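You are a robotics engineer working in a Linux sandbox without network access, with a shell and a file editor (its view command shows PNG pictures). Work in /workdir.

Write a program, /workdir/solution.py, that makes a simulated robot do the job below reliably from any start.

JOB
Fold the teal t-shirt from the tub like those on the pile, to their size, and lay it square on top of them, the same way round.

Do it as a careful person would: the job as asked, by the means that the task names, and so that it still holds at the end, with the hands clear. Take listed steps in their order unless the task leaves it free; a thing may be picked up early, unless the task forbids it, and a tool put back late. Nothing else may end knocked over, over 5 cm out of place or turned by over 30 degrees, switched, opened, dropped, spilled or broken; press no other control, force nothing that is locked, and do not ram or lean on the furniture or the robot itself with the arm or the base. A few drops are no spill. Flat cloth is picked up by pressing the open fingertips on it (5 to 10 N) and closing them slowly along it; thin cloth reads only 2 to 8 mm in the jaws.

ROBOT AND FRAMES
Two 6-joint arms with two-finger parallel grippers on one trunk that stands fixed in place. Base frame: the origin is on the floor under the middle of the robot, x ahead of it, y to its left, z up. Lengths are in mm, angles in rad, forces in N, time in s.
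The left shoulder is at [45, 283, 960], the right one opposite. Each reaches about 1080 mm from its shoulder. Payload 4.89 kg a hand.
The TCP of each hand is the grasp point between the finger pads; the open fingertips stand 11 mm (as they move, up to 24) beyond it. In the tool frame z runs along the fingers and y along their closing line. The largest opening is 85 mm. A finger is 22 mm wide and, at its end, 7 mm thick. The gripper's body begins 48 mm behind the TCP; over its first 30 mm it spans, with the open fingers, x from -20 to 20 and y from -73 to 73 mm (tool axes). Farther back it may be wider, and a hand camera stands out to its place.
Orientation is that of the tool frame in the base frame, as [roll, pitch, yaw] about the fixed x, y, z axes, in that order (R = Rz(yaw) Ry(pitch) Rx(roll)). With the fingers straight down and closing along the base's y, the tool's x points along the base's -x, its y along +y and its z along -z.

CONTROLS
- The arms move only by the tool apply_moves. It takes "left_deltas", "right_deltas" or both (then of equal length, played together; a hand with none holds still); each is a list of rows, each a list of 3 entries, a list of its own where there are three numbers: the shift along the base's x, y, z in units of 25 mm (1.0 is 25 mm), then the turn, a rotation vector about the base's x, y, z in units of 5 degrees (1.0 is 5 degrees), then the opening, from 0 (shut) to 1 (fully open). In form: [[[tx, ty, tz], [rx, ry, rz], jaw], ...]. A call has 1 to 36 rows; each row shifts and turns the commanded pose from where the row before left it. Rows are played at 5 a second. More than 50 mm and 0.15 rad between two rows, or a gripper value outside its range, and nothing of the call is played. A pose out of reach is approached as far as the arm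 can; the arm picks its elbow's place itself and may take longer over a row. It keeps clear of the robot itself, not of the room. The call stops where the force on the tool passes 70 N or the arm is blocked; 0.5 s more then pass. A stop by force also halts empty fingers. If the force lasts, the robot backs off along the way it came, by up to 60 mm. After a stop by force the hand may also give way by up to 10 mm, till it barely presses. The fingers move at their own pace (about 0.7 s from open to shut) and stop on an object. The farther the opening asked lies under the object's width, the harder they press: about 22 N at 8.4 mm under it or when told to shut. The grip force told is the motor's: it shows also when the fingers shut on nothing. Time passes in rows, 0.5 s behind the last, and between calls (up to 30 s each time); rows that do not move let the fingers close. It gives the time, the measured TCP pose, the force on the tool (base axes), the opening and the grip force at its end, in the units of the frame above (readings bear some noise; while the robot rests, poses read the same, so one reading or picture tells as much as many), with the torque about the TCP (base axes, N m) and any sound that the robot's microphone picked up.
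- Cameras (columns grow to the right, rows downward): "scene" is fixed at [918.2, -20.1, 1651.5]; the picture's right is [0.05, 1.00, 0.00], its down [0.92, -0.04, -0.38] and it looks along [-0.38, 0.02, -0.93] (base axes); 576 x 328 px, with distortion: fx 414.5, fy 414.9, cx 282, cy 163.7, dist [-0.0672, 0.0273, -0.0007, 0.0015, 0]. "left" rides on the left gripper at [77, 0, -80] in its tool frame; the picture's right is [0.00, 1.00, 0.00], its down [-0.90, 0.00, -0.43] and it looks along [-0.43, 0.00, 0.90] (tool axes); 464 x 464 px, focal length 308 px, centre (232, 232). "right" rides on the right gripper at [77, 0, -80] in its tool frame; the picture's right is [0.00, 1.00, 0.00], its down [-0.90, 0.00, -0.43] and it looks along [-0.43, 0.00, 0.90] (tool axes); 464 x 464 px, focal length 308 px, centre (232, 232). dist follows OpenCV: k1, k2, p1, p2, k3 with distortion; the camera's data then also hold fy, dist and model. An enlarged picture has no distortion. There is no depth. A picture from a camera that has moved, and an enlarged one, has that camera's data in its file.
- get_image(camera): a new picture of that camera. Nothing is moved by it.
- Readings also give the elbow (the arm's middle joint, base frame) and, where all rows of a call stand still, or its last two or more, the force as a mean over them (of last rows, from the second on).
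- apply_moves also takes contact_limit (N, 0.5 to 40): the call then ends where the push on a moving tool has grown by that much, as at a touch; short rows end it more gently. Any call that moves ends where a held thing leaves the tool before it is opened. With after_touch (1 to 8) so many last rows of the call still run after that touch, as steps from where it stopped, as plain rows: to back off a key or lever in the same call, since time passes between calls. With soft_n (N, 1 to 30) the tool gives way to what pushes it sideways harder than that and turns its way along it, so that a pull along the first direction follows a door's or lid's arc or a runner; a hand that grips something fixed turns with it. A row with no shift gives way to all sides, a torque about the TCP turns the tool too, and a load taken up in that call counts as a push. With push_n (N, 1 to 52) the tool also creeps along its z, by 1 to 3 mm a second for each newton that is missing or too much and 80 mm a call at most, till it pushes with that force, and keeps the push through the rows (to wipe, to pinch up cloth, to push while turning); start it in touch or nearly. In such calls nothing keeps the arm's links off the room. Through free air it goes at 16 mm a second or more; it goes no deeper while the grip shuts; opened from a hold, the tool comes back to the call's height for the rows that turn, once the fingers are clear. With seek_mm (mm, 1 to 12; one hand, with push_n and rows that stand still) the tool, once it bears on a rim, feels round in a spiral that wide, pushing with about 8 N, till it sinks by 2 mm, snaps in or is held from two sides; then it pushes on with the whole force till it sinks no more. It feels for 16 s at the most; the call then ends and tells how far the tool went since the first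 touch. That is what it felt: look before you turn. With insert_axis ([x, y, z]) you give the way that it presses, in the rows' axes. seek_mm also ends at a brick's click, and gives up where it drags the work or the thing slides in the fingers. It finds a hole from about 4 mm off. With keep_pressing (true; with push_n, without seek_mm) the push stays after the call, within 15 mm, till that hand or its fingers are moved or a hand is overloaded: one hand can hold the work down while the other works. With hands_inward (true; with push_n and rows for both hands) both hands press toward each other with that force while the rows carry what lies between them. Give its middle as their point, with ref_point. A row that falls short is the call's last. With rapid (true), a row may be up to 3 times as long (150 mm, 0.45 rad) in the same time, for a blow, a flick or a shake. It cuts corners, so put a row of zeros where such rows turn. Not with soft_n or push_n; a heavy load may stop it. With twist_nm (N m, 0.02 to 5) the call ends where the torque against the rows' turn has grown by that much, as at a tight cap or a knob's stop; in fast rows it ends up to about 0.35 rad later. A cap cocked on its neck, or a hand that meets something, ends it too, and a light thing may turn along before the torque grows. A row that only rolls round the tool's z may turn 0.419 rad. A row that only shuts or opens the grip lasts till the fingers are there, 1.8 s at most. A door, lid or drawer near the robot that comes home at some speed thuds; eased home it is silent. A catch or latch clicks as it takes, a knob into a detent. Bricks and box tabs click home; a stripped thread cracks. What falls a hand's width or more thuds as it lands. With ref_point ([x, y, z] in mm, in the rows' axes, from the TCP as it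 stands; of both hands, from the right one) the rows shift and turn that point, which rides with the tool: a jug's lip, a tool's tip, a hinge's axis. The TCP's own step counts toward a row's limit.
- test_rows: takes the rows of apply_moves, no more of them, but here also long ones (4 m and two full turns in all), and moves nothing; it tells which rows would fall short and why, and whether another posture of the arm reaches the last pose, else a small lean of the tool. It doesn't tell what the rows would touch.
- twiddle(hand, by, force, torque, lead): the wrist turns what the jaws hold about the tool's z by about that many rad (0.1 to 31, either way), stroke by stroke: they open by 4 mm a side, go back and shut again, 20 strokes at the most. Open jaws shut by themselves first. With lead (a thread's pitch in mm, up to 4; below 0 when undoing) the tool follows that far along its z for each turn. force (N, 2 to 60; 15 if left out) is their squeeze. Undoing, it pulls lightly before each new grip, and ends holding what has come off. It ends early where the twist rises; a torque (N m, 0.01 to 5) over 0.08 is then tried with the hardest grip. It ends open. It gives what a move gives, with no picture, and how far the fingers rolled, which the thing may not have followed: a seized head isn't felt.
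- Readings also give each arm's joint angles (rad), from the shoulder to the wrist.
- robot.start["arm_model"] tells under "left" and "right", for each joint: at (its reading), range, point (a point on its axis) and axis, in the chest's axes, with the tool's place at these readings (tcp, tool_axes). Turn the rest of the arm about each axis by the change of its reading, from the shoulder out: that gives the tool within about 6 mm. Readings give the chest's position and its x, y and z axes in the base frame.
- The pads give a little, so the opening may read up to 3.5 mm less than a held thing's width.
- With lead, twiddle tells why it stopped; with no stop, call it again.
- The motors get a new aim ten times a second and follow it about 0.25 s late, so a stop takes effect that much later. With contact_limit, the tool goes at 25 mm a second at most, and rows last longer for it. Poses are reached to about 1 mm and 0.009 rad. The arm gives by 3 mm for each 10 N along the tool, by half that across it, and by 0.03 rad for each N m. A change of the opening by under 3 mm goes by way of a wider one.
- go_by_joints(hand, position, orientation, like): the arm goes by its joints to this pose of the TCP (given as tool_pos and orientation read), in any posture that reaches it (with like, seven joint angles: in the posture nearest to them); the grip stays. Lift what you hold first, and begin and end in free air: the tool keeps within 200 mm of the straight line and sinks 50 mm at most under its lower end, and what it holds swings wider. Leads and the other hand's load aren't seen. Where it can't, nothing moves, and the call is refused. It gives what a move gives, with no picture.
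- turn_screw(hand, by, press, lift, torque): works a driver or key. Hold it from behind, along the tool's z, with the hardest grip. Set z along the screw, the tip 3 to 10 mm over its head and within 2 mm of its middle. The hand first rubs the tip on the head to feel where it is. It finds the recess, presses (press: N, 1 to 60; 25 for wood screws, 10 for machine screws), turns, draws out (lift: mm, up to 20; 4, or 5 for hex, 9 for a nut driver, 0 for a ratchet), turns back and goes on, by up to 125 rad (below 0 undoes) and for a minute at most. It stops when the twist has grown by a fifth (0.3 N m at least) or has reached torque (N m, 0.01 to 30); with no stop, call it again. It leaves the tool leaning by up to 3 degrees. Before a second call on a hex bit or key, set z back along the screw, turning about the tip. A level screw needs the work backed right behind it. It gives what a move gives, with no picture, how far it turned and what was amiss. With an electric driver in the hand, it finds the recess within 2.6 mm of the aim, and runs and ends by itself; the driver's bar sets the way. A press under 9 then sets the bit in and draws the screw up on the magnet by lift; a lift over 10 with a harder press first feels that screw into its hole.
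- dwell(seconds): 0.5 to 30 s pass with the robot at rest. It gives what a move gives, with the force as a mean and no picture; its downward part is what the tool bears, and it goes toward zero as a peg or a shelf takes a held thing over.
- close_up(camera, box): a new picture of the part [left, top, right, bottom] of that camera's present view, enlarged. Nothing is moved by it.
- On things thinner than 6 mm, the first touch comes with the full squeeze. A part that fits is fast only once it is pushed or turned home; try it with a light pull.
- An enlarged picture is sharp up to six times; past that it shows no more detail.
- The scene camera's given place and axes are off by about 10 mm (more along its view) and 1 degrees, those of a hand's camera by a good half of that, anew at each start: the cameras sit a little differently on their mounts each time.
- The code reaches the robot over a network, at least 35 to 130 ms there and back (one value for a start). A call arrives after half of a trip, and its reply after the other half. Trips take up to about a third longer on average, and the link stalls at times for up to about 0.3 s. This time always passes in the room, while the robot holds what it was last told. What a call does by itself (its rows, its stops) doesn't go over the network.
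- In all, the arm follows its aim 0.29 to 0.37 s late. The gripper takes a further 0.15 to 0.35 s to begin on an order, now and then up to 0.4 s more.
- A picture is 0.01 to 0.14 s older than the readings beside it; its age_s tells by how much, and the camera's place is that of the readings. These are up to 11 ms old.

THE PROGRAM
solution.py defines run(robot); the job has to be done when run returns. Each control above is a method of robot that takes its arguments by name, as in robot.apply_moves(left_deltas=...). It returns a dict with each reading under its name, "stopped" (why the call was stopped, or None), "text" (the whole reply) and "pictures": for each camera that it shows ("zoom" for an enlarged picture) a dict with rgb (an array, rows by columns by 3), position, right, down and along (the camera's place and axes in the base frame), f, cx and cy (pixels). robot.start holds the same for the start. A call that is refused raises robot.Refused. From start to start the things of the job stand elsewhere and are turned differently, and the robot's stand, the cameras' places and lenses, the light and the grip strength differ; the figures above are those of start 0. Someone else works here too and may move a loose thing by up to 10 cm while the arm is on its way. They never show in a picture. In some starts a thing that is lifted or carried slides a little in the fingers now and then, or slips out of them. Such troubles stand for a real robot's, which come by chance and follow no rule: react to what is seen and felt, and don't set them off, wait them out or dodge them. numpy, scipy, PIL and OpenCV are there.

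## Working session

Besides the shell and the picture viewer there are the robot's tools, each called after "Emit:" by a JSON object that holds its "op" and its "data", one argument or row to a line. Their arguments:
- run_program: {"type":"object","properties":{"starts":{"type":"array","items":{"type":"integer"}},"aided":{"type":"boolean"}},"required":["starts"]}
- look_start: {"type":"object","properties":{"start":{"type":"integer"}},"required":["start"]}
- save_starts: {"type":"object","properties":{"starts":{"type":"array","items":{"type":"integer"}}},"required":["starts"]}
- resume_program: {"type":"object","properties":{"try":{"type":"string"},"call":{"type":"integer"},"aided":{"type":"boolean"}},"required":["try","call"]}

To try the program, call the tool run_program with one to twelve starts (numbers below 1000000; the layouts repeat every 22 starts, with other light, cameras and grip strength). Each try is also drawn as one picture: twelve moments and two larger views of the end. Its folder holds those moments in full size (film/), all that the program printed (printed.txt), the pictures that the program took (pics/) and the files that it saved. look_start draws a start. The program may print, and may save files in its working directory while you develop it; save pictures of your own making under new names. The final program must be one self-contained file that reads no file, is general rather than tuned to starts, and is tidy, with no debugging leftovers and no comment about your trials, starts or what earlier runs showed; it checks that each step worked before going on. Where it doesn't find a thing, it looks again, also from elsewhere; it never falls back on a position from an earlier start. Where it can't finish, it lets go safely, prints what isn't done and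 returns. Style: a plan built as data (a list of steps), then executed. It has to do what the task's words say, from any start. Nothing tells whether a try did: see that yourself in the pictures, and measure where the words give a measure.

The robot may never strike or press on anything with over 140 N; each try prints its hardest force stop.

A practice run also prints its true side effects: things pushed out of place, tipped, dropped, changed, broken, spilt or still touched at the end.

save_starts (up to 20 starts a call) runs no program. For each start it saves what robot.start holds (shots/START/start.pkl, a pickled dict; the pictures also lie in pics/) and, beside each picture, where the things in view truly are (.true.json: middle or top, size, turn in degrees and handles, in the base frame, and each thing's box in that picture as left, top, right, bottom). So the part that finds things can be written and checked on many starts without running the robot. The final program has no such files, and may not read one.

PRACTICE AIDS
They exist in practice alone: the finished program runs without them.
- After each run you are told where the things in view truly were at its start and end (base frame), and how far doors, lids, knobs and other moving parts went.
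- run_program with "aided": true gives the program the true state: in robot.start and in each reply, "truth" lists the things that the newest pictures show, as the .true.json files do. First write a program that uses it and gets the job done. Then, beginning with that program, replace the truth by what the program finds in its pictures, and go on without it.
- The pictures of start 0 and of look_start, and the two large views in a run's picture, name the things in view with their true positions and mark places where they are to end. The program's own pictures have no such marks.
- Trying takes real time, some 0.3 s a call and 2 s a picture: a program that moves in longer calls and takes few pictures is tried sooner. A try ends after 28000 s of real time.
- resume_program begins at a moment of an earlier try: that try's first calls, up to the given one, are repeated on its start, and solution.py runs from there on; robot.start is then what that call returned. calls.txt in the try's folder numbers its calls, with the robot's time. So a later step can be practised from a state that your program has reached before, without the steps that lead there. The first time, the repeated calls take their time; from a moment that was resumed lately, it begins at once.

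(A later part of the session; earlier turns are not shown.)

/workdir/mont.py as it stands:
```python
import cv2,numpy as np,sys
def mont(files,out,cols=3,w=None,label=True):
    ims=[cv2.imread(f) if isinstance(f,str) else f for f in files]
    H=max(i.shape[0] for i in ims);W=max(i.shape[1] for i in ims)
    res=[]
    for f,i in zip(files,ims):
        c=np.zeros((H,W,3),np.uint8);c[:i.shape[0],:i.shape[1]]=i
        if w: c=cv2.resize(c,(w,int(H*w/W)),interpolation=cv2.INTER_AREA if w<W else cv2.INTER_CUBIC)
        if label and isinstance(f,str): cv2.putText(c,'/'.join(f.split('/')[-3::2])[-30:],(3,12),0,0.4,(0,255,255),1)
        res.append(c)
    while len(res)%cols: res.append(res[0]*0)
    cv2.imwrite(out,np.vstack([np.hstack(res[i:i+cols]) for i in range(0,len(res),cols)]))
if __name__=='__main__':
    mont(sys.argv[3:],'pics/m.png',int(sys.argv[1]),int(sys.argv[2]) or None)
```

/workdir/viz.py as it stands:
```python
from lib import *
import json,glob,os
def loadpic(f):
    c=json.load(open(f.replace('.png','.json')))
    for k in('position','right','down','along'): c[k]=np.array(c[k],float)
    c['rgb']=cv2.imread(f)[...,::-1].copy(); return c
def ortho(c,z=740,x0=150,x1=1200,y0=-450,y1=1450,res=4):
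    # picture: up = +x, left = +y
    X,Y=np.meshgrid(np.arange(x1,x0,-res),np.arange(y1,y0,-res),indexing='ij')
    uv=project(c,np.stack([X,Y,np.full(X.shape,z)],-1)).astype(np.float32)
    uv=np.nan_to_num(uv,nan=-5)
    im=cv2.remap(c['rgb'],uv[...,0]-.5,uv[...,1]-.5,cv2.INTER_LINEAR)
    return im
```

View /workdir/pics/m.png

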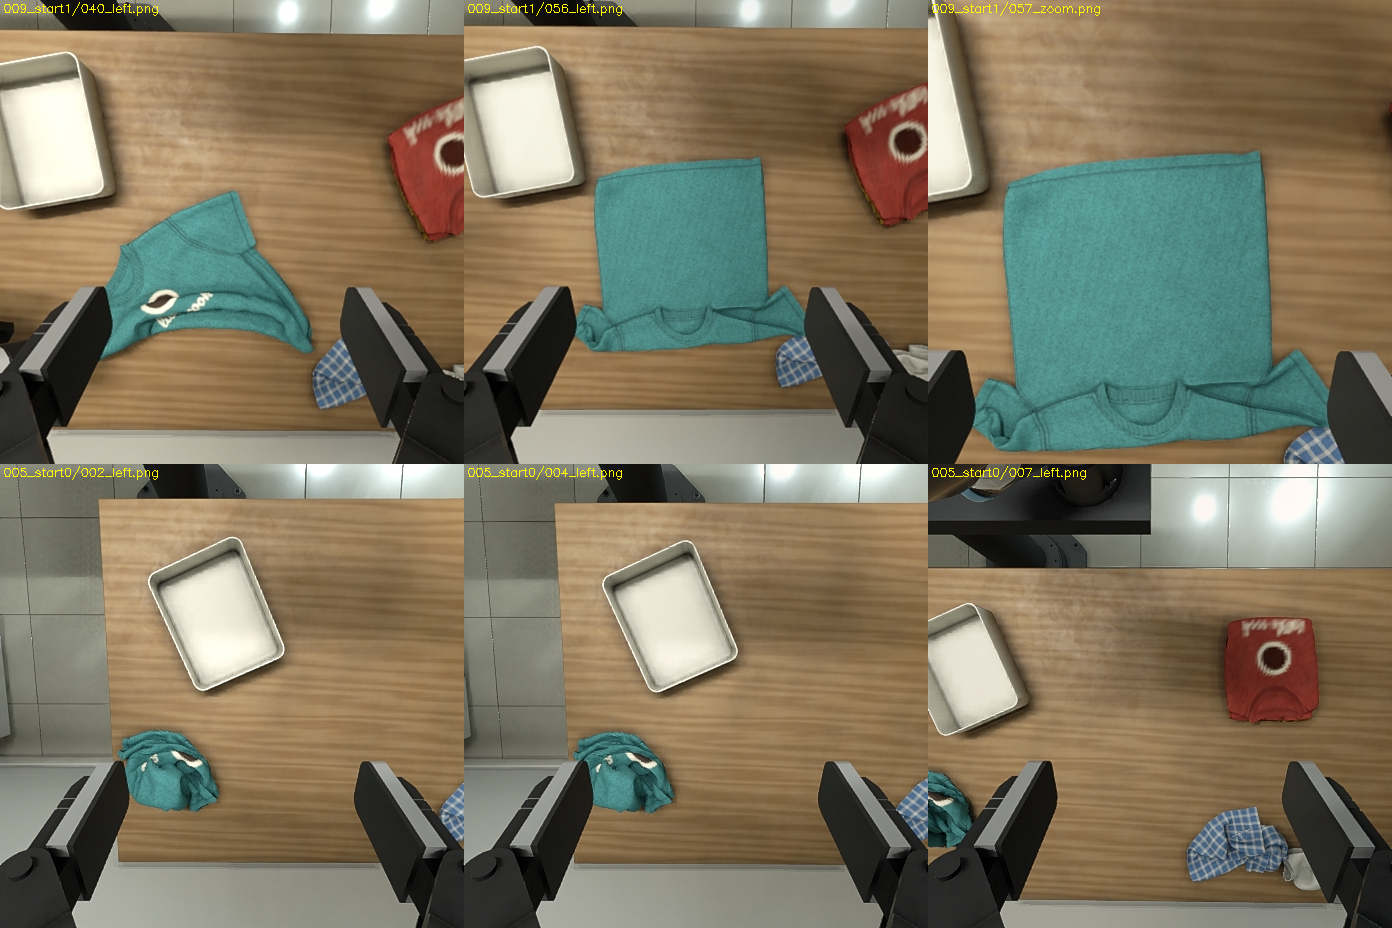

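```bash
cd /workdir; python3 mont.py 6 300 $(for k in 1 2 3 17; do for p in 006_right 009_right 013_right 021_left 024_left 028_left; do echo runs/009_start$k/pics/$p.png; done; done)
```

```text
[ WARN:0@0.064] global loadsave.cpp:275 findDecoder imread_('runs/009_start2/pics/024_left.png'): can't open/read file: check file path/integrity
[ WARN:0@0.118] global loadsave.cpp:275 findDecoder imread_('runs/009_start17/pics/024_left.png'): can't open/read file: check file path/integrity
Traceback (most recent call last):
  File "/workdir/mont.py", line 14, in <module>
    mont(sys.argv[3:],'pics/m.png',int(sys.argv[1]),int(sys.argv[2]) or None)
    ~~~~^^^^^^^^^^^^^^^^^^^^^^^^^^^^^^^^^^^^^^^^^^^^^^^^^^^^^^^^^^^^^^^^^^^^^
  File "/workdir/mont.py", line 4, in mont
    H=max(i.shape[0] for i in ims);W=max(i.shape[1] for i in ims)
  File "/workdir/mont.py", line 4, in <genexpr>
    H=max(i.shape[0] for i in ims);W=max(i.shape[1] for i in ims)
          ^^^^^^^
AttributeError: 'NoneType' object has no attribute 'shape'
```

View /workdir/pics/m.png

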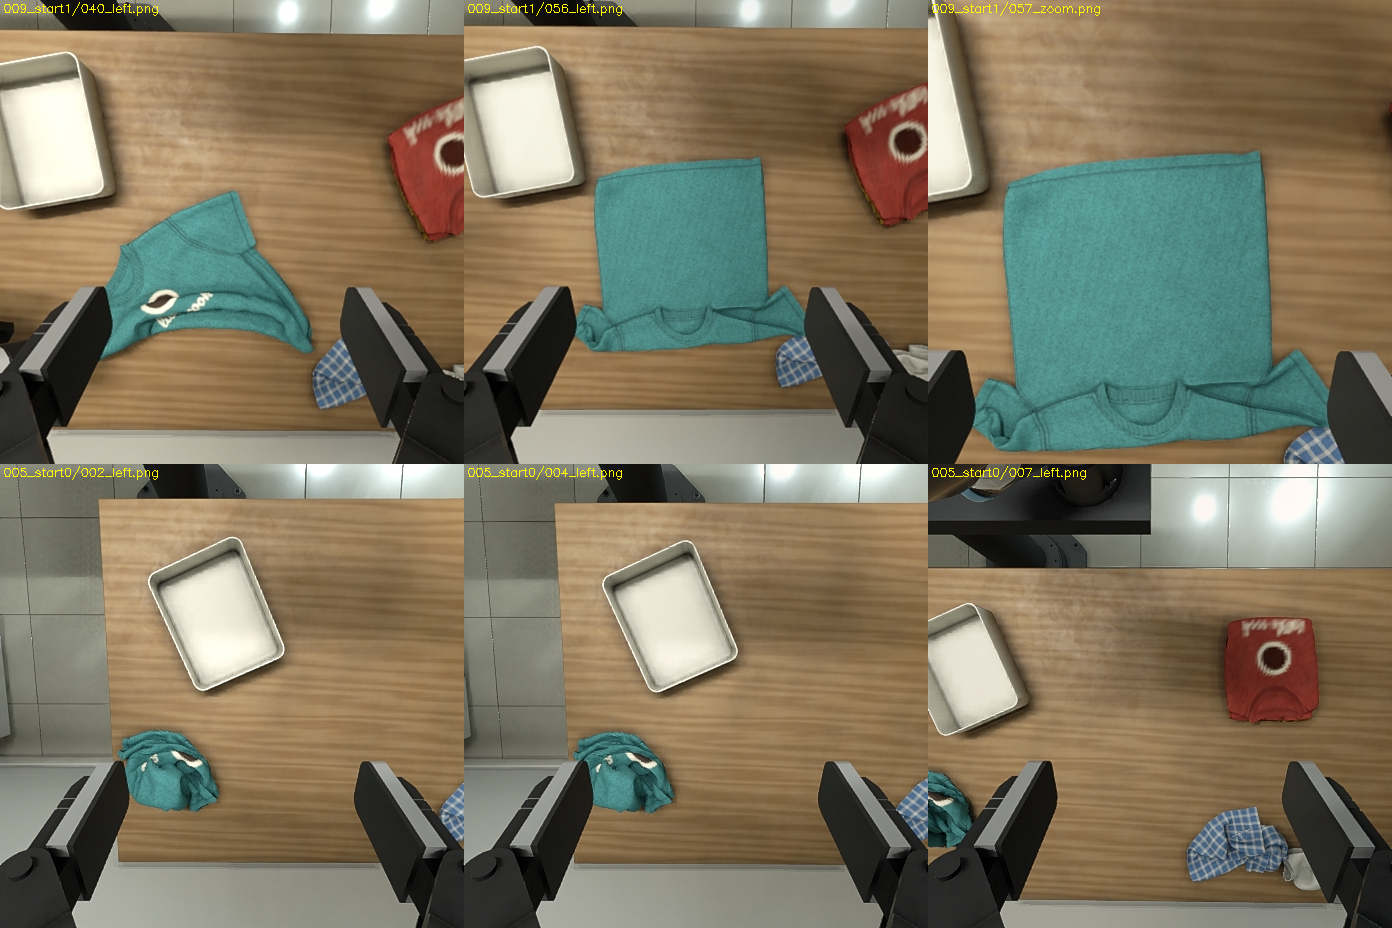

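```bash
cd /workdir; python3 - <<'E'
from mont import *
import glob
fs=[]
for k in (1,2,3,17):
    r=sorted(glob.glob(f'runs/009_start{k}/pics/*_right.png'))[1:]; l=sorted(glob.glob(f'runs/009_start{k}/pics/*_left.png'))[1:]
    fs+=[r[0],r[1],l[0],l[1],l[-3],l[-1]]
mont(fs,'pics/m.png',6,280)
E
```

```text
(no output)
```

View /workdir/pics/m.png

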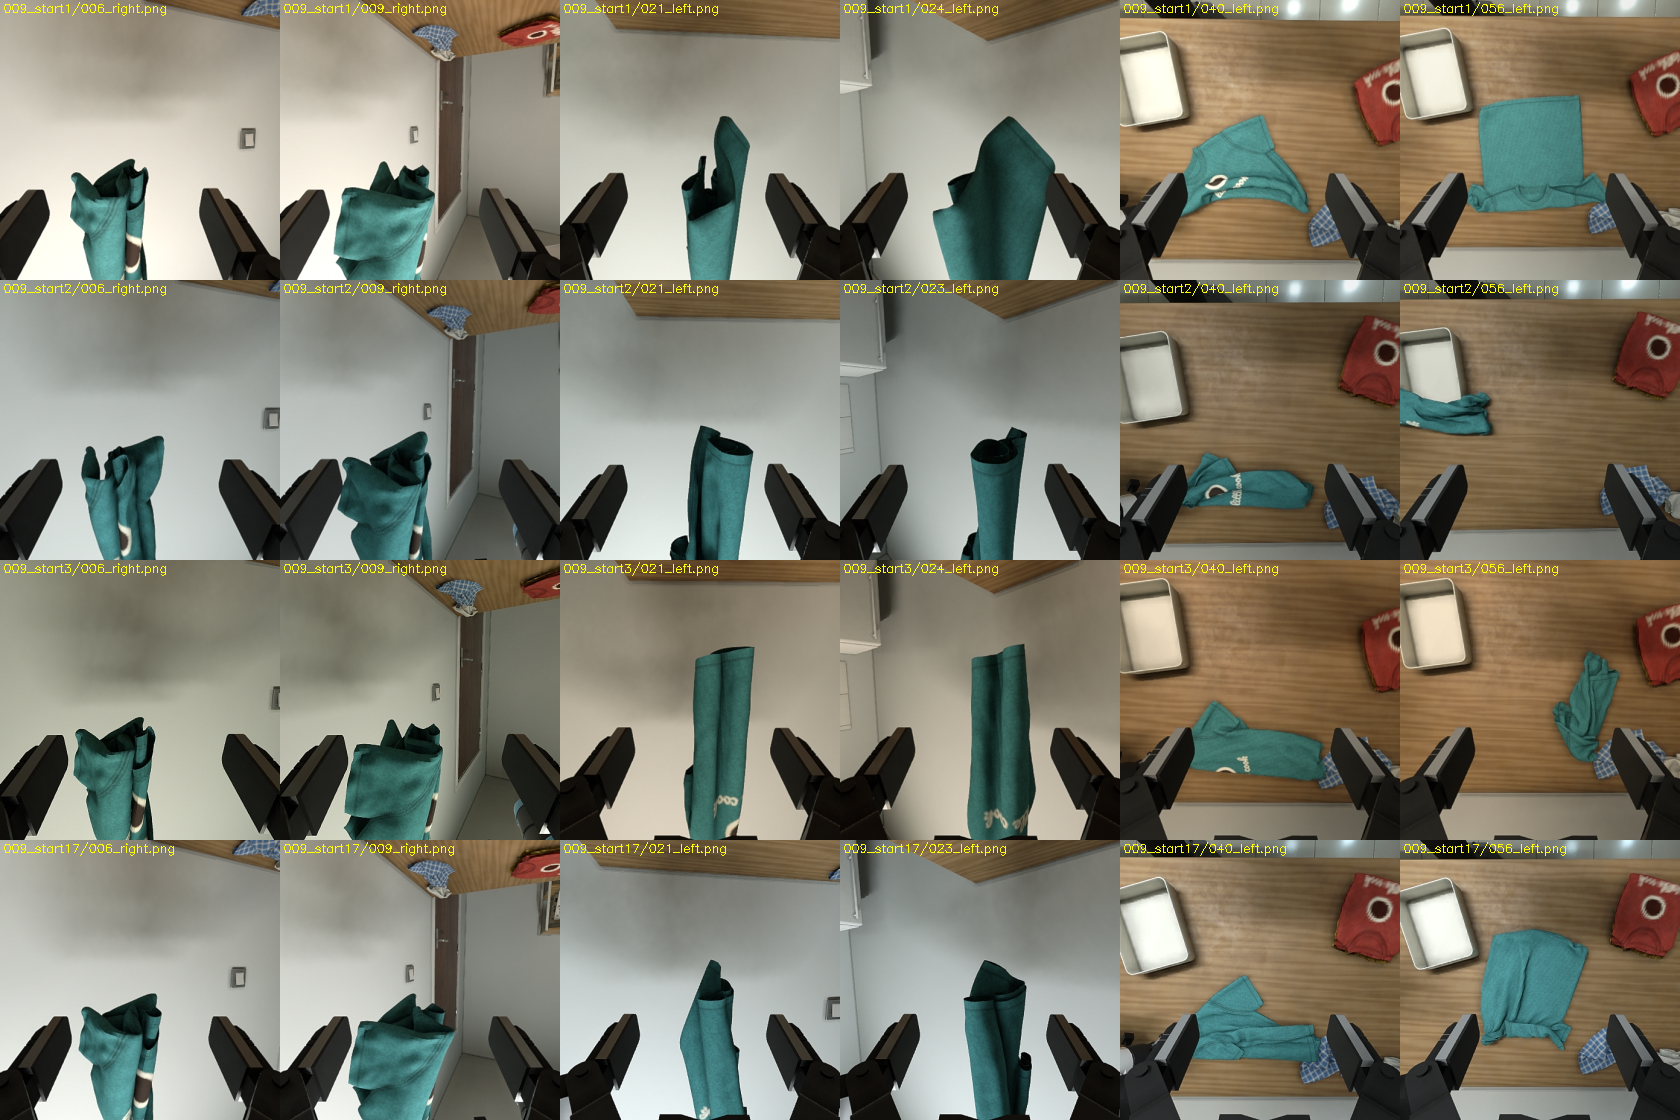

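```bash
cd /workdir; for d in runs/008_start*; do echo $d; ls $d/pics/*.png | xargs -n1 basename | tr '\n' ' '; echo; grep -v '^ ' $d/log.txt | cut -c1-260 | head -8; done | head -70
```

```text
runs/008_start1
000_left.png 000_right.png 000_scene.png 008_right.png 010_right.png 012_right.png 015_right.png 017_right.png 019_right.png 024_left.png 
1 Tue Dec 22 04:32:51 2026
pinch t=8.7 left p=[867.0, 19.8, 767.7] F=[0.7, 0.8, 5.9] w=4.4 g=31.3 stop=None 
t=14.6 left p=[647.9, 338.4, 1424.5] F=[0.6, 1.4, -1.3] w=4.4 g=30.5 stop=None  ([[671, 357, 1224], [672, 347, 1273], [665, 338, 1416], [602, 306, 968], [708, 328, 1165]], 1427.0, 0.1)
off left 7 ['t: 17.2']
t=17.2 left p=[646.8, 340.0, 1423.5] F=[-0.1, -0.8, -0.2] w=4.4 g=31.3 stop=None  ([[670, 344, 1217], [669, 340, 1269], [664, 339, 1415], [619, 285, 963], [711, 318, 1164]], 1426.0, 0.1)
t=19.3 left p=[850.9, 437.0, 1332.0] F=[0.3, -0.4, 0.1] w=4.4 g=31.4 stop=None  ([[882, 444, 1128], [878, 439, 1179], [868, 436, 1323], [846, 400, 870], [923, 418, 1075]], 1334.0, 0.1)
t=21.3 left p=[803.1, 436.8, 1100.1] F=[-0.5, -0.1, -0.8] w=4.4 g=31.2 stop=None  ([[805, 446, 896], [807, 441, 947], [817, 436, 1088], [799, 393, 742], [844, 424, 839]], 1101.0, 0.1)
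t=23.7 left p=[553.6, 437.4, 851.0] F=[0.5, 0.6, -0.5] w=4.4 g=31.3 stop=None  ([[661, 423, 756], [609, 427, 766], [560, 437, 833], [798, 392, 741], [710, 397, 790]], 847.0, 0.24)
runs/008_start17
000_left.png 000_right.png 000_scene.png 008_right.png 010_right.png 012_right.png 015_right.png 017_right.png 022_left.png 
17 Tue Dec 22 04:32:53 2026
pinch t=8.4 left p=[667.2, 3.1, 771.7] F=[0.4, -0.2, 7.0] w=7.8 g=13.8 stop=None 
off left 7 ['t: 9.9']
t=14.3 left p=[651.3, 378.7, 1433.4] F=[-0.3, -0.7, -0.3] w=6.5 g=11.6 stop=None  ([[682, 405, 1157], [686, 341, 1043], [727, 410, 1074], [654, 383, 1393], [661, 444, 1262]], 1448.0, 0.11)
t=16.2 left p=[851.3, 476.7, 1331.4] F=[0.6, 0.1, -1.0] w=6.5 g=11.5 stop=None  ([[896, 508, 1057], [914, 438, 941], [958, 508, 975], [854, 480, 1291], [863, 541, 1159]], 1346.0, 0.12)
t=18.2 left p=[802.1, 477.5, 1103.2] F=[-0.1, 0.2, -0.1] w=6.5 g=11.8 stop=None  ([[811, 500, 820], [826, 405, 742], [860, 483, 741], [796, 481, 1063], [800, 541, 921]], 1109.0, 0.12)
t=20.7 left p=[550.1, 481.1, 853.8] F=[0.2, -0.2, 0.6] w=6.5 g=11.9 stop=None  ([[721, 513, 746], [825, 404, 742], [862, 485, 741], [526, 482, 819], [669, 508, 742]], 849.0, 0.27)
t=22.4 left p=[350.3, 480.0, 778.9] F=[1.3, 0.3, 1.7] w=6.5 g=11.0 stop=None  ([[551, 524, 746], [716, 414, 742], [724, 463, 748], [333, 481, 741], [511, 521, 742]], 797.0, 0.32)
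runs/008_start19
000_left.png 000_right.png 000_scene.png 002_right.png 003_zoom.png 005_right.png 006_zoom.png 009_right.png 010_zoom.png 012_right.png 013_zoom.png 015_right.png 016_zoom.png 019_right.png 020_zoom.png 
19 Tue Dec 22 04:32:50 2026
0 (array([0.09586097, 1.37829661, 0.        , 0.        , 0.44303592,
off right 153 ['t: 2.9', 'right hand out of reach, approached as far as the arm can: row 9 (row 9: joint 3 at its end (1 is at the shoulder); short by 26.0 mm and 0.052 rad)']
60 (array([0.28736822, 1.3417363 , 0.        , 0.        , 0.55993448,
off right 181 ['t: 4.0', 'right hand out of reach, approached as far as the arm can: row 1 (row 1: joint 3 at its end (1 is at the shoulder); short by 35.0 mm and 0.087 rad)']
120 (array([0.39901184, 0.89642417, 0.        , 0.73124042, 1.25433102,
180 (array([0.16709355, 0.35793359, 0.        , 1.63430974, 2.04196745,
240 (array([-0.15626221,  0.547696  ,  0.        ,  1.35473412,  1.61256094,
runs/008_start2
000_left.png 000_right.png 000_scene.png 008_right.png 010_right.png 013_right.png 015_right.png 018_right.png 020_right.png 025_left.png 
2 Tue Dec 22 04:32:52 2026
pinch t=13.1 left p=[807.8, 60.5, 766.5] F=[2.3, -1.6, 7.1] w=8.4 g=4.6 stop=None 
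t=18.8 left p=[647.2, 291.8, 1425.1] F=[0.6, 0.3, -0.4] w=7.6 g=1.9 stop=None  ([[595, 264, 963], [644, 324, 1120], [714, 292, 1339], [681, 317, 1151], [670, 294, 1419]], 1434.0, 0.1)
off left 6 ['t: 21.4']
t=21.4 left p=[645.7, 290.2, 1425.3] F=[0.0, 0.1, -1.4] w=7.6 g=1.8 stop=None  ([[611, 267, 947], [670, 312, 1108], [712, 274, 1339], [676, 309, 1143], [668, 293, 1420]], 1435.0, 0.08)
t=24.2 left p=[849.7, 388.9, 1333.2] F=[-1.0, 0.0, -1.4] w=7.6 g=2.3 stop=None  ([[824, 368, 855], [878, 410, 1017], [916, 370, 1248], [885, 407, 1052], [873, 392, 1328]], 1343.0, 0.08)
t=27.0 left p=[801.1, 391.1, 1101.5] F=[0.1, -0.4, 0.3] w=7.6 g=2.1 stop=None  ([[781, 360, 742], [798, 400, 784], [850, 384, 1005], [805, 402, 818], [822, 393, 1090]], 1105.0, 0.1)
t=29.3 left p=[550.4, 393.0, 850.9] F=[0.1, -0.4, -0.3] w=7.6 g=2.5 stop=None  ([[781, 361, 742], [753, 414, 761], [605, 386, 789], [721, 420, 767], [563, 395, 831]], 854.0, 0.27)
runs/008_start20
000_left.png 000_right.png 000_scene.png 008_right.png 010_right.png 013_right.png 015_right.png 018_right.png 020_right.png 025_left.png 
20 Tue Dec 22 04:32:52 2026
pinch t=8.8 left p=[719.5, -149.9, 771.4] F=[0.5, -0.4, 8.0] w=7.9 g=23.2 stop=None 
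t=14.7 left p=[647.7, 255.4, 1426.2] F=[-0.7, -0.1, 0.3] w=7.4 g=21.1 stop=None  ([[681, 262, 1149], [692, 206, 1039], [736, 285, 1066], [658, 256, 1389], [702, 350, 1270]], 1444.0, 0.11)
t=17.2 left p=[647.9, 253.9, 1426.5] F=[0.3, 0.2, -0.4] w=6.6 g=21.4 stop=None  ([[688, 227, 1145], [657, 190, 1033], [729, 280, 1061], [658, 254, 1388], [731, 308, 1257]], 1444.0, 0.11)
t=20.0 left p=[849.8, 356.4, 1330.5] F=[0.9, -0.1, -0.6] w=6.6 g=21.2 stop=None  ([[902, 330, 1050], [871, 296, 936], [944, 389, 966], [860, 357, 1291], [931, 413, 1161]], 1348.0, 0.11)
t=22.8 left p=[800.4, 356.9, 1099.4] F=[0.0, -0.2, -0.6] w=6.6 g=21.1 stop=None  ([[824, 323, 811], [793, 292, 742], [871, 374, 741], [801, 357, 1059], [875, 406, 916]], 1108.0, 0.11)
t=25.1 left p=[549.8, 357.4, 851.0] F=[1.3, 0.5, -0.7] w=6.6 g=20.9 stop=None  ([[789, 329, 752], [787, 292, 742], [862, 386, 741], [532, 356, 815], [693, 384, 744]], 846.0, 0.27)
t=26.8 left p=[351.1, 357.8, 777.3] F=[2.4, -0.9, 3.7] w=6.6 g=21.3 stop=None  ([[612, 330, 761], [606, 284, 742], [723, 364, 744], [342, 361, 743], [537, 392, 745]], 784.0, 0.31)
runs/008_start3
000_left.png 000_right.png 000_scene.png 008_right.png 010_right.png 012_right.png 015_right.png 017_right.png 022_left.png 
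3 Tue Dec 22 04:33:33 2026
pinch t=12.0 left p=[736.7, 47.7, 766.6] F=[2.3, -1.2, 8.3] w=7.6 g=4.7 stop=None 
t=17.8 left p=[648.2, 265.5, 1426.0] F=[-0.9, 0.1, 0.1] w=7.1 g=3.1 stop=None  ([[602, 241, 963], [719, 215, 1124], [709, 268, 1337], [667, 284, 1151], [671, 268, 1418]], 1437.0, 0.09)
t=19.7 left p=[850.0, 366.1, 1326.1] F=[0.1, 0.8, -0.6] w=7.1 g=2.9 stop=None  ([[840, 350, 861], [941, 344, 1028], [911, 370, 1238], [882, 387, 1051], [873, 368, 1318]], 1337.0, 0.09)
t=21.6 left p=[799.7, 365.7, 1097.9] F=[-0.3, 0.0, -0.9] w=7.1 g=3.6 stop=None  ([[782, 331, 742], [849, 331, 793], [839, 371, 1000], [790, 370, 822], [820, 368, 1084]], 1104.0, 0.1)
t=24.0 left p=[550.1, 366.8, 846.4] F=[-0.2, -0.7, 0.0] w=7.1 g=3.2 stop=None  ([[782, 331, 742], [787, 310, 775], [594, 373, 769], [699, 418, 770], [561, 369, 825]], 850.0, 0.26)
t=25.7 left p=[350.8, 368.1, 774.2] F=[3.6, 0.1, 11.8] w=7.6 g=3.5 stop=None  ([[698, 312, 742], [613, 286, 775], [408, 391, 752], [538, 451, 761], [362, 371, 754]], 788.0, 0.36)
t=33.1 left p=[601.2, 362.2, 1247.2] F=[-0.7, 0.1, -0.1] w=85.1 g=0.0 stop=None  ([[697, 312, 742], [614, 285, 774], [403, 374, 753], [527, 453, 761], [309, 399, 773]], 796.0, 0.37)
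runs/008_start4
000_left.png 000_right.png 000_scene.png 008_right.png 010_right.png 012_right.png 015_right.png 017_right.png 022_left.png 
4 Tue Dec 22 04:32:50 2026
pinch t=8.9 left p=[739.5, 47.8, 771.2] F=[-0.4, 0.1, 6.6] w=9.6 g=38.6 stop=None 
t=14.9 left p=[649.4, 425.3, 1425.5] F=[0.1, 0.2, -0.4] w=7.2 g=31.1 stop=None  ([[690, 446, 1386], [643, 489, 1120], [619, 402, 1061], [704, 474, 1244], [705, 428, 1178]], 1434.0, 0.11)
t=17.0 left p=[850.4, 524.4, 1327.1] F=[0.2, -1.1, 0.2] w=7.2 g=31.0 stop=None  ([[895, 546, 1281], [861, 605, 1026], [854, 521, 963], [930, 579, 1150], [920, 518, 1082]], 1336.0, 0.11)
t=19.2 left p=[799.4, 525.1, 1097.0] F=[0.6, -1.4, -0.6] w=7.2 g=31.0 stop=None  ([[840, 541, 1029], [764, 587, 794], [758, 513, 741], [853, 560, 900], [828, 500, 846]], 1100.0, 0.11)
t=21.7 left p=[546.8, 523.9, 846.9] F=[-0.7, -0.2, -0.3] w=7.2 g=30.6 stop=None  ([[591, 522, 795], [695, 615, 745], [754, 513, 743], [678, 527, 782], [679, 492, 769]], 853.0, 0.21)
t=23.6 left p=[350.5, 526.4, 777.6] F=[5.3, -0.8, 23.1] w=7.2 g=30.5 stop=None  ([[398, 526, 781], [547, 608, 751], [620, 499, 750], [506, 528, 784], [524, 492, 762]], 805.0, 0.25)
off left 7 ['t: 27.9']
```

```bash
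cd /workdir; python3 - <<'E'
from viz import *
from mont import mont
import glob
ims=[]
for k in range(22):
    d=glob.glob(f'runs/00[56]_start{k}')[0]
    fs=sorted(glob.glob(d+'/pics/*_left.png'))[1:]
    cs=[loadpic(f) for f in fs]
    if k in(0,12): print([(c['position'].round(),c['along'].round(2)) for c in cs])
    acc=None
    os_=[ortho(c,x0=100,x1=1200,y0=-400,y1=1500,res=5) for c in cs]
    im=os_[-1].copy()
    for o in os_[:-1][::-1]:
        m=(im.max(-1)<45); im[m]=o[m]
    im=np.ascontiguousarray(im[...,::-1]); cv2.putText(im,str(k),(3,15),0,.6,(0,255,255),2)
    for x in range(200,1200,200): cv2.line(im,(0,(1200-x)//5),(8,(1200-x)//5),(0,255,0),1)
    for y in range(-400,1500,200): cv2.line(im,((1500-y)//5,212),((1500-y)//5,220),(0,255,0) if y else (0,0,255),1)
    ims.append(im)
mont(ims,'pics/m.png',4)
E
python3 - <<'E'
import json
for k in (0,22,1,23):
    t=json.load(open(f'/workdir/shots/{k}/pics/000_scene.true.json'))['things']
    print(k,[(x['name'],x['centre'],x.get('yaw')) for x in t])
E
```

```text
[(array([ 546.,  175., 1408.]), array([ 0.15,  0.  , -0.99])), (array([ 548.,  196., 1413.]), array([ 0.14,  0.  , -0.99])), (array([ 495.,  586., 1466.]), array([ 0.06, -0.  , -1.  ]))]
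[(array([ 532.,  221., 1428.]), array([ 0.1, -0. , -1. ])), (array([ 533.,  241., 1432.]), array([ 0.1, -0. , -1. ])), (array([ 496.,  566., 1469.]), array([ 0.05,  0.  , -1.  ]))]
0 [('teal t-shirt', [806.0, 35.0, 777.0], None), ('washing tub', [479.0, 142.0, 775.0], 24.0)]
22 [('teal t-shirt', [806.0, 35.0, 777.0], None), ('washing tub', [479.0, 142.0, 775.0], 24.0)]
1 [('teal t-shirt', [772.0, 19.0, 777.0], None), ('washing tub', [442.0, 89.0, 775.0], 10.0)]
23 [('teal t-shirt', [772.0, 19.0, 777.0], None), ('washing tub', [442.0, 89.0, 775.0], 10.0)]
```

View /workdir/pics/m.png

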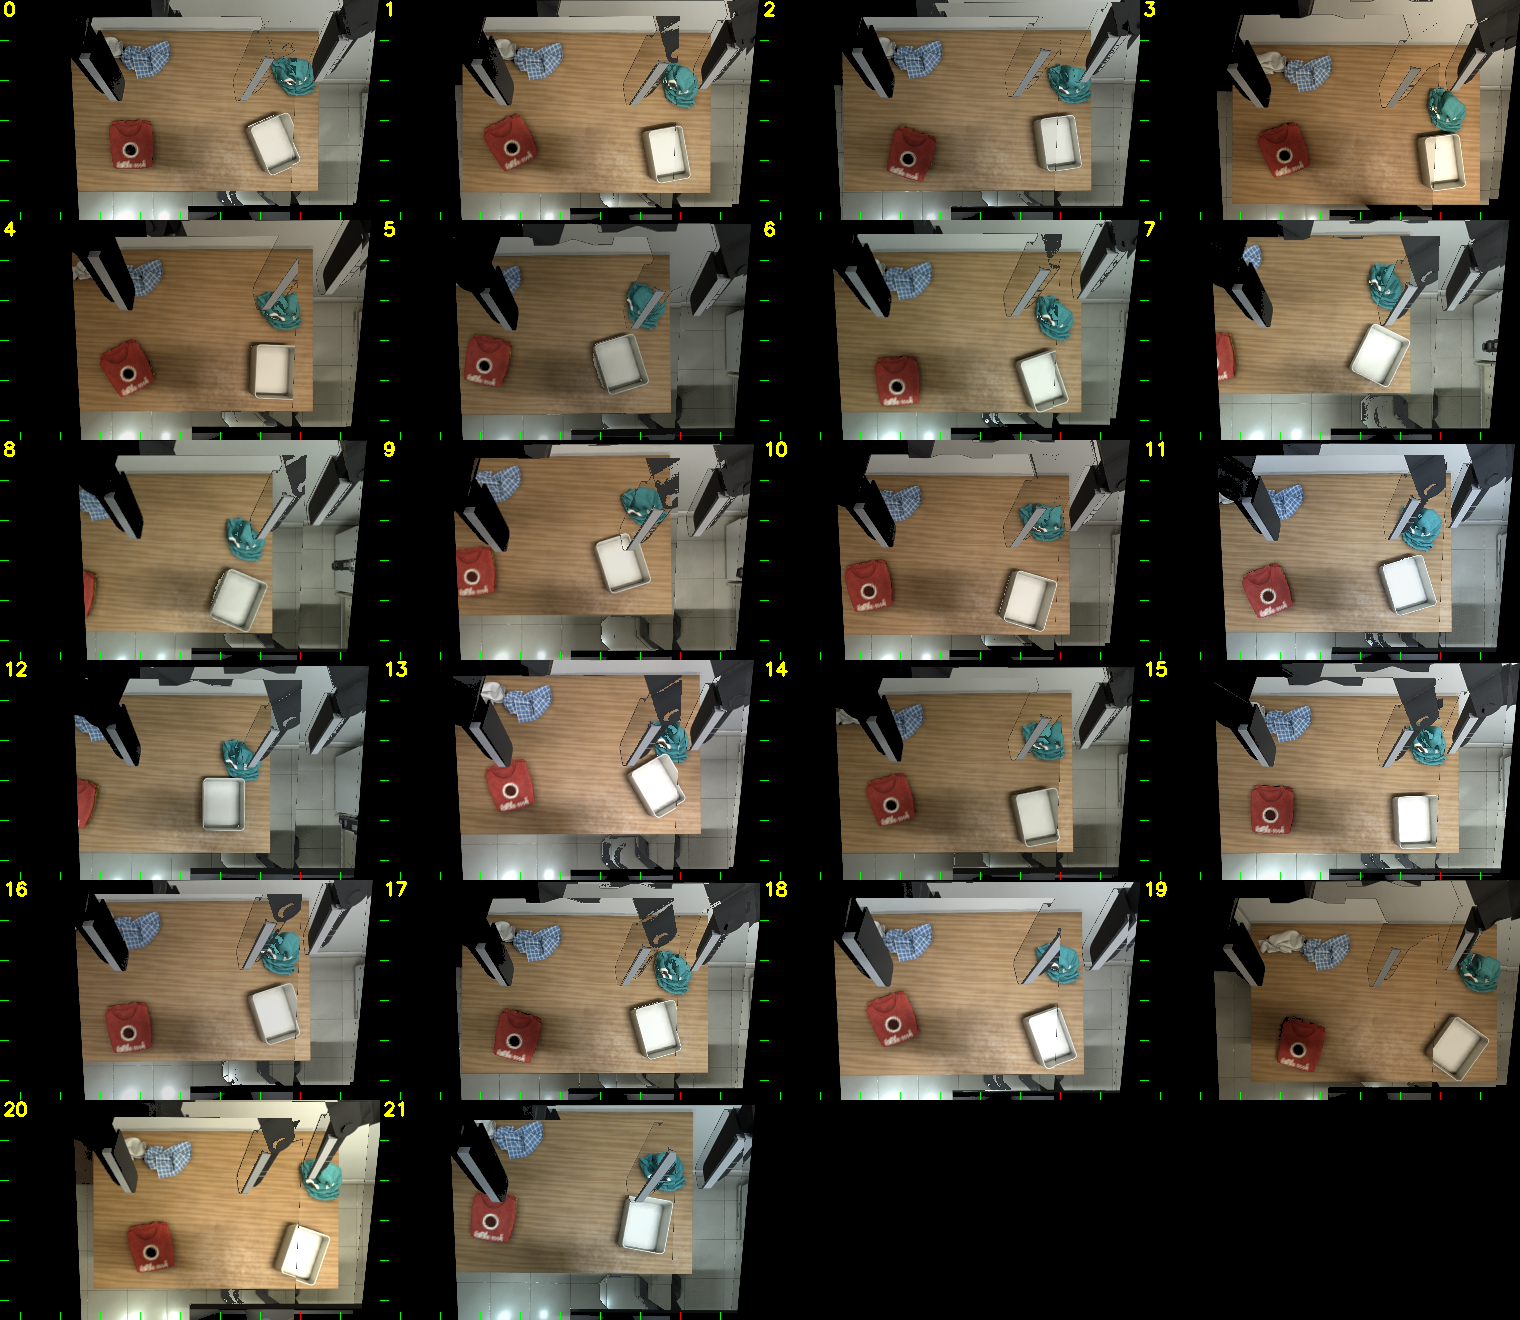

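```bash
cd /workdir; python3 mont.py 3 560 shots/7/pics/000_scene.png shots/12/pics/000_scene.png shots/19/pics/000_scene.png runs/005_start7/pics/002_left.png runs/006_start12/pics/002_left.png shots/7/pics/000_right.png; python3 - <<'E'
import pickle
for k in range(22):
    s=pickle.load(open(f'/workdir/shots/{k}/start.pkl','rb')); print(k,s['right_tool_pos'],s['left_tool_pos'],end=' | ')
E
```

```text
0 [510.2, -231.7, 1117.6] [589.8, 225.3, 1105.8] | 1 [616.4, -247.4, 1030.8] [602.6, 201.7, 1040.3] | 2 [565.6, -235.6, 1049.4] [536.4, 163.0, 1105.2] | 3 [523.7, -364.6, 1084.7] [628.3, 174.5, 1070.3] | 4 [643.5, -183.8, 1023.3] [594.2, 372.1, 1064.0] | 5 [540.2, -149.6, 1117.8] [494.7, 430.7, 1089.5] | 6 [647.0, -326.5, 1045.5] [622.2, 210.0, 1104.7] | 7 [559.5, -27.6, 1094.4] [577.0, 420.2, 1087.1] | 8 [560.0, -26.0, 1038.6] [570.7, 548.6, 1089.4] | 9 [549.9, -109.3, 1050.2] [570.9, 311.9, 1012.9] | 10 [546.3, -125.8, 1079.7] [639.9, 365.2, 1043.6] | 11 [626.8, -243.8, 1095.1] [557.5, 318.2, 1062.0] | 12 [474.2, -18.5, 1110.2] [488.9, 488.7, 1046.4] | 13 [533.2, -173.4, 1102.7] [584.3, 327.6, 1095.8] | 14 [589.0, -257.2, 1044.9] [506.2, 332.2, 1028.2] | 15 [534.0, -277.8, 1072.4] [509.2, 234.2, 1095.6] | 16 [556.8, -225.9, 1104.9] [652.2, 300.2, 1031.6] | 17 [521.4, -301.3, 1023.0] [542.2, 142.6, 1069.4] | 18 [674.7, -247.7, 1017.7] [511.4, 230.0, 1107.8] | 19 [446.4, -391.5, 1097.5] [557.8, 54.7, 1069.7] | 20 [572.9, -325.5, 1077.1] [532.6, 174.7, 1103.3] | 21 [631.3, -146.1, 1036.0] [526.3, 323.5, 1019.4] | 
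```

View /workdir/pics/m.png

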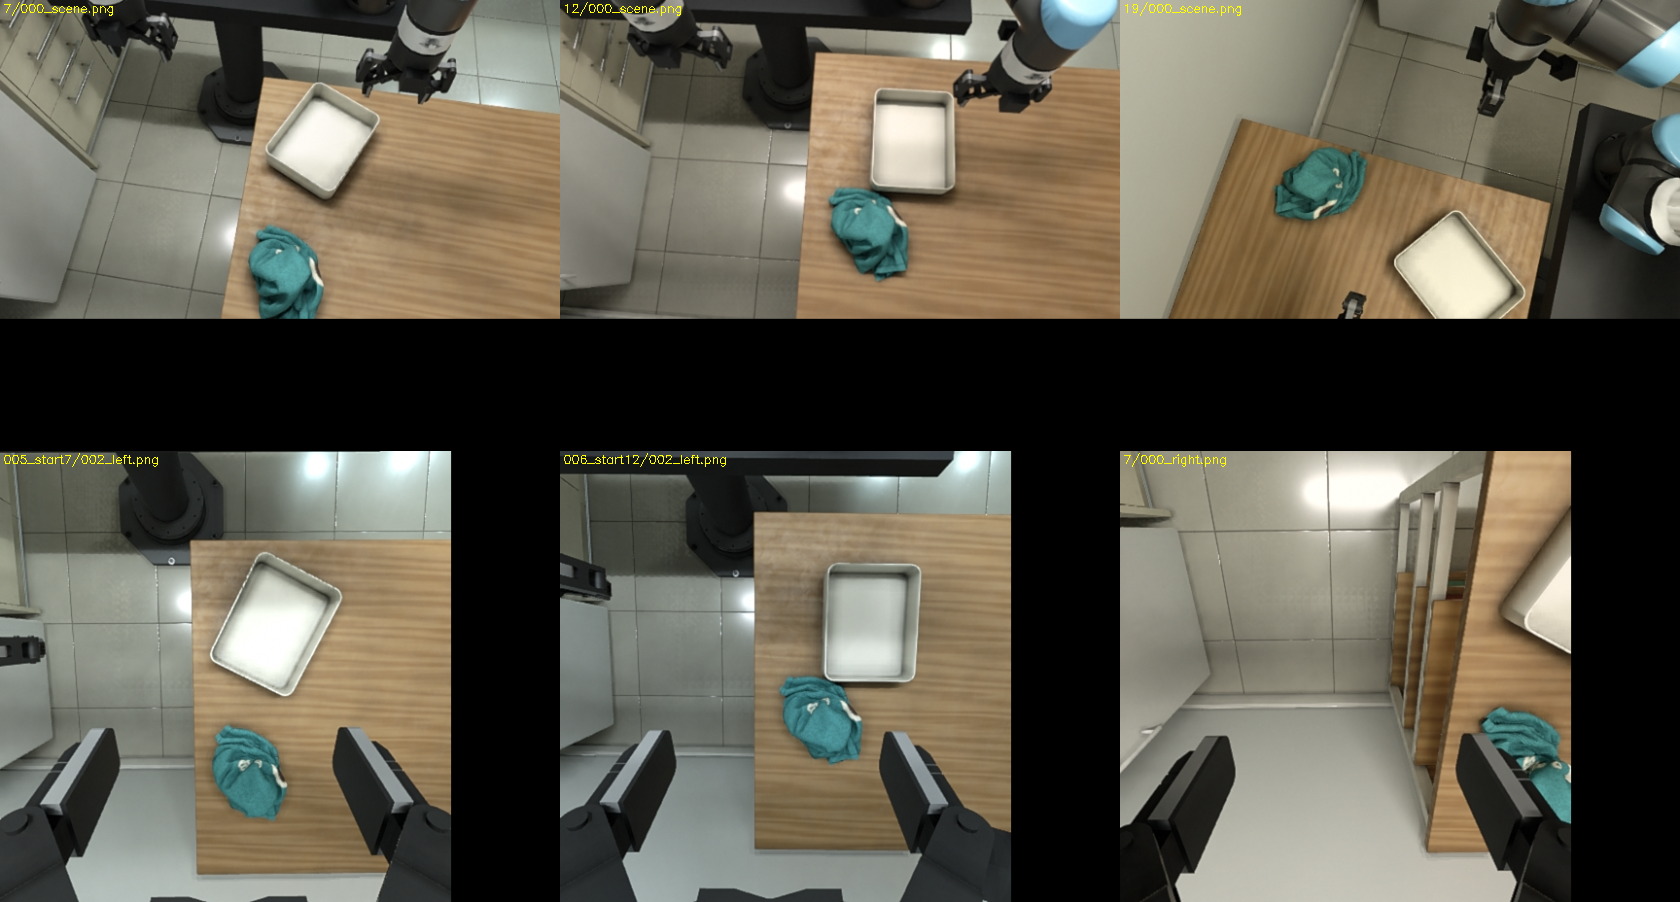

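```bash
cd /workdir; python3 - <<'E'
import pickle,pprint
s=pickle.load(open('shots/0/start.pkl','rb'))
pprint.pprint(s['arm_model']['left'],width=200,compact=True)
print(s.keys()); print({k:(v if k!='rgb' else v.shape) for k,v in s['pictures']['left'].items()})
for k in range(6):
    s=pickle.load(open(f'shots/{k}/start.pkl','rb')); print({kk:v for kk,v in s['pictures']['left'].items() if kk in('f','cx','cy','dist')}, s['chest position'])
E
cat runs/009_start8/log.txt | cut -c1-200 | head -20
```

```text
{'at': [0.1124, 0.13579, 0.0, 1.52018, 1.65614, 1.57045, 0.11257],
 'axis': [[0.0, 0.0, -1.0], [0.1121, 0.9937, 0.0], [0.0, 0.0, 0.0], [0.1121, 0.9937, 0.0], [-0.1121, -0.9937, 0.0], [0.9937, -0.1121, 0.0003], [-0.0003, 0.0003, 1.0]],
 'point': [[60.0, 420.0, 0.0], [44.5, 282.9, 0.0], [44.5, 282.9, 0.0], [116.4, 406.6, 421.1], [504.5, 362.8, 387.8], [490.3, 236.6, 387.8], [589.7, 225.3, 287.8]],
 'range': [[-2.96706, 2.96706], [-1.65806, 1.95477], [0.0, 0.0], [0.03491, 2.86234], [-1.15192, 4.76475], [-2.96706, 2.96706], [-3.05433, 3.05433]],
 'slides': [False, False, False, False, False, False, False],
 'tcp': [589.7, 225.3, 145.8],
 'tool_axes': [[-1.0, -0.0002, -0.0003], [-0.0002, 1.0, -0.0003], [0.0003, -0.0003, -1.0]]}
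dict_keys(['stopped', 'text', 't', 'left_tool_pos', 'left_orientation', 'left_force', 'left_torque', 'left_width', 'left_grasp_force', 'left_joint angles', 'left_elbow', 'right_tool_pos', 'right_orientation', 'right_force', 'right_torque', 'right_width', 'right_grasp_force', 'right_joint angles', 'right_elbow', 'chest position', 'chest axes', 'pictures', 'arm_model'])
{'position': array([ 513.2,  225.3, 1185.8]), 'right': array([1.0e-04, 1.0e+00, 1.2e-03]), 'down': array([ 9.031e-01, -6.000e-04,  4.294e-01]), 'along': array([ 0.4294,  0.0011, -0.9031]), 'f': 308.2, 'cx': 232.0, 'cy': 232.0, 'age_s': 0.024, 'rgb': (464, 464, 3)}
{'f': 308.2, 'cx': 232.0, 'cy': 232.0} [0.0, -0.0, 959.8]
{'f': 308.2, 'cx': 232.0, 'cy': 232.0} [-0.1, 0.1, 960.1]
{'f': 308.2, 'cx': 232.0, 'cy': 232.0} [0.0, 0.0, 960.1]
{'f': 308.2, 'cx': 232.0, 'cy': 232.0} [0.0, -0.1, 960.1]
{'f': 308.2, 'cx': 232.0, 'cy': 232.0} [0.1, -0.0, 960.1]
{'f': 308.2, 'cx': 232.0, 'cy': 232.0} [-0.2, 0.1, 960.1]
8 Tue Dec 22 04:45:57 2026
#1 t=2.7 real=3 n=10 l=[446, 425, 789] F=[-0.2, 0.1, 0.1] w=42.9 g=0.1  ([[685, 219, 742], [677, 307, 741], [805, 313, 741], [622, 252, 742], [777, 376, 743]], 869.0, 0.16)
#3 t=5.2 real=7 n=4 l=[446, 425, 789] F=[-0.9, -0.2, 1.0] w=2.8 g=35.4  ([[685, 219, 742], [677, 307, 741], [805, 313, 741], [622, 252, 742], [777, 376, 743]], 869.0, 0.16)
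#4 t=10.9 real=19 n=25 l=[846, 704, 790] F=[0.8, 0.3, -0.6] w=2.8 g=36.1  ([[685, 219, 742], [677, 307, 741], [805, 313, 741], [622, 252, 742], [777, 376, 743]], 869.0, 0.16)
[{'name': 'teal t-shirt', 'centre': [702.0, 300.0, 777.0], 'corners': [[610.0, 311.0, 747.0], [622.0, 207.0, 758.0], [818.0, 311.0, 746.0], [790.0, 380.0, 755.0]], 'top_z': 869.0, 'own_corners': [[685
#7 t=16.8 real=32 n=25 l=[448, 424, 789] F=[0.0, 0.6, -0.1] w=2.8 g=36.2  ([[685, 219, 742], [677, 307, 741], [805, 313, 741], [622, 252, 742], [777, 376, 743]], 869.0, 0.16)
[{'name': 'teal t-shirt', 'centre': [702.0, 300.0, 777.0], 'corners': [[610.0, 311.0, 747.0], [622.0, 207.0, 758.0], [818.0, 311.0, 746.0], [790.0, 380.0, 755.0]], 'top_z': 869.0, 'own_corners': [[685
#9 t=19.0 real=36 n=4 l=[447, 424, 789] F=[-0.3, 0.0, 0.2] w=42.7 g=0.0  ([[685, 219, 742], [677, 307, 741], [805, 313, 741], [622, 252, 742], [777, 376, 743]], 869.0, 0.16)
#10 t=21.1 real=38 n=7 l=[446, 424, 1000] F=[0.2, -0.1, -0.3] w=42.7 g=0.0  ([[685, 219, 742], [677, 307, 741], [805, 313, 741], [622, 252, 742], [777, 376, 743]], 869.0, 0.16)
```

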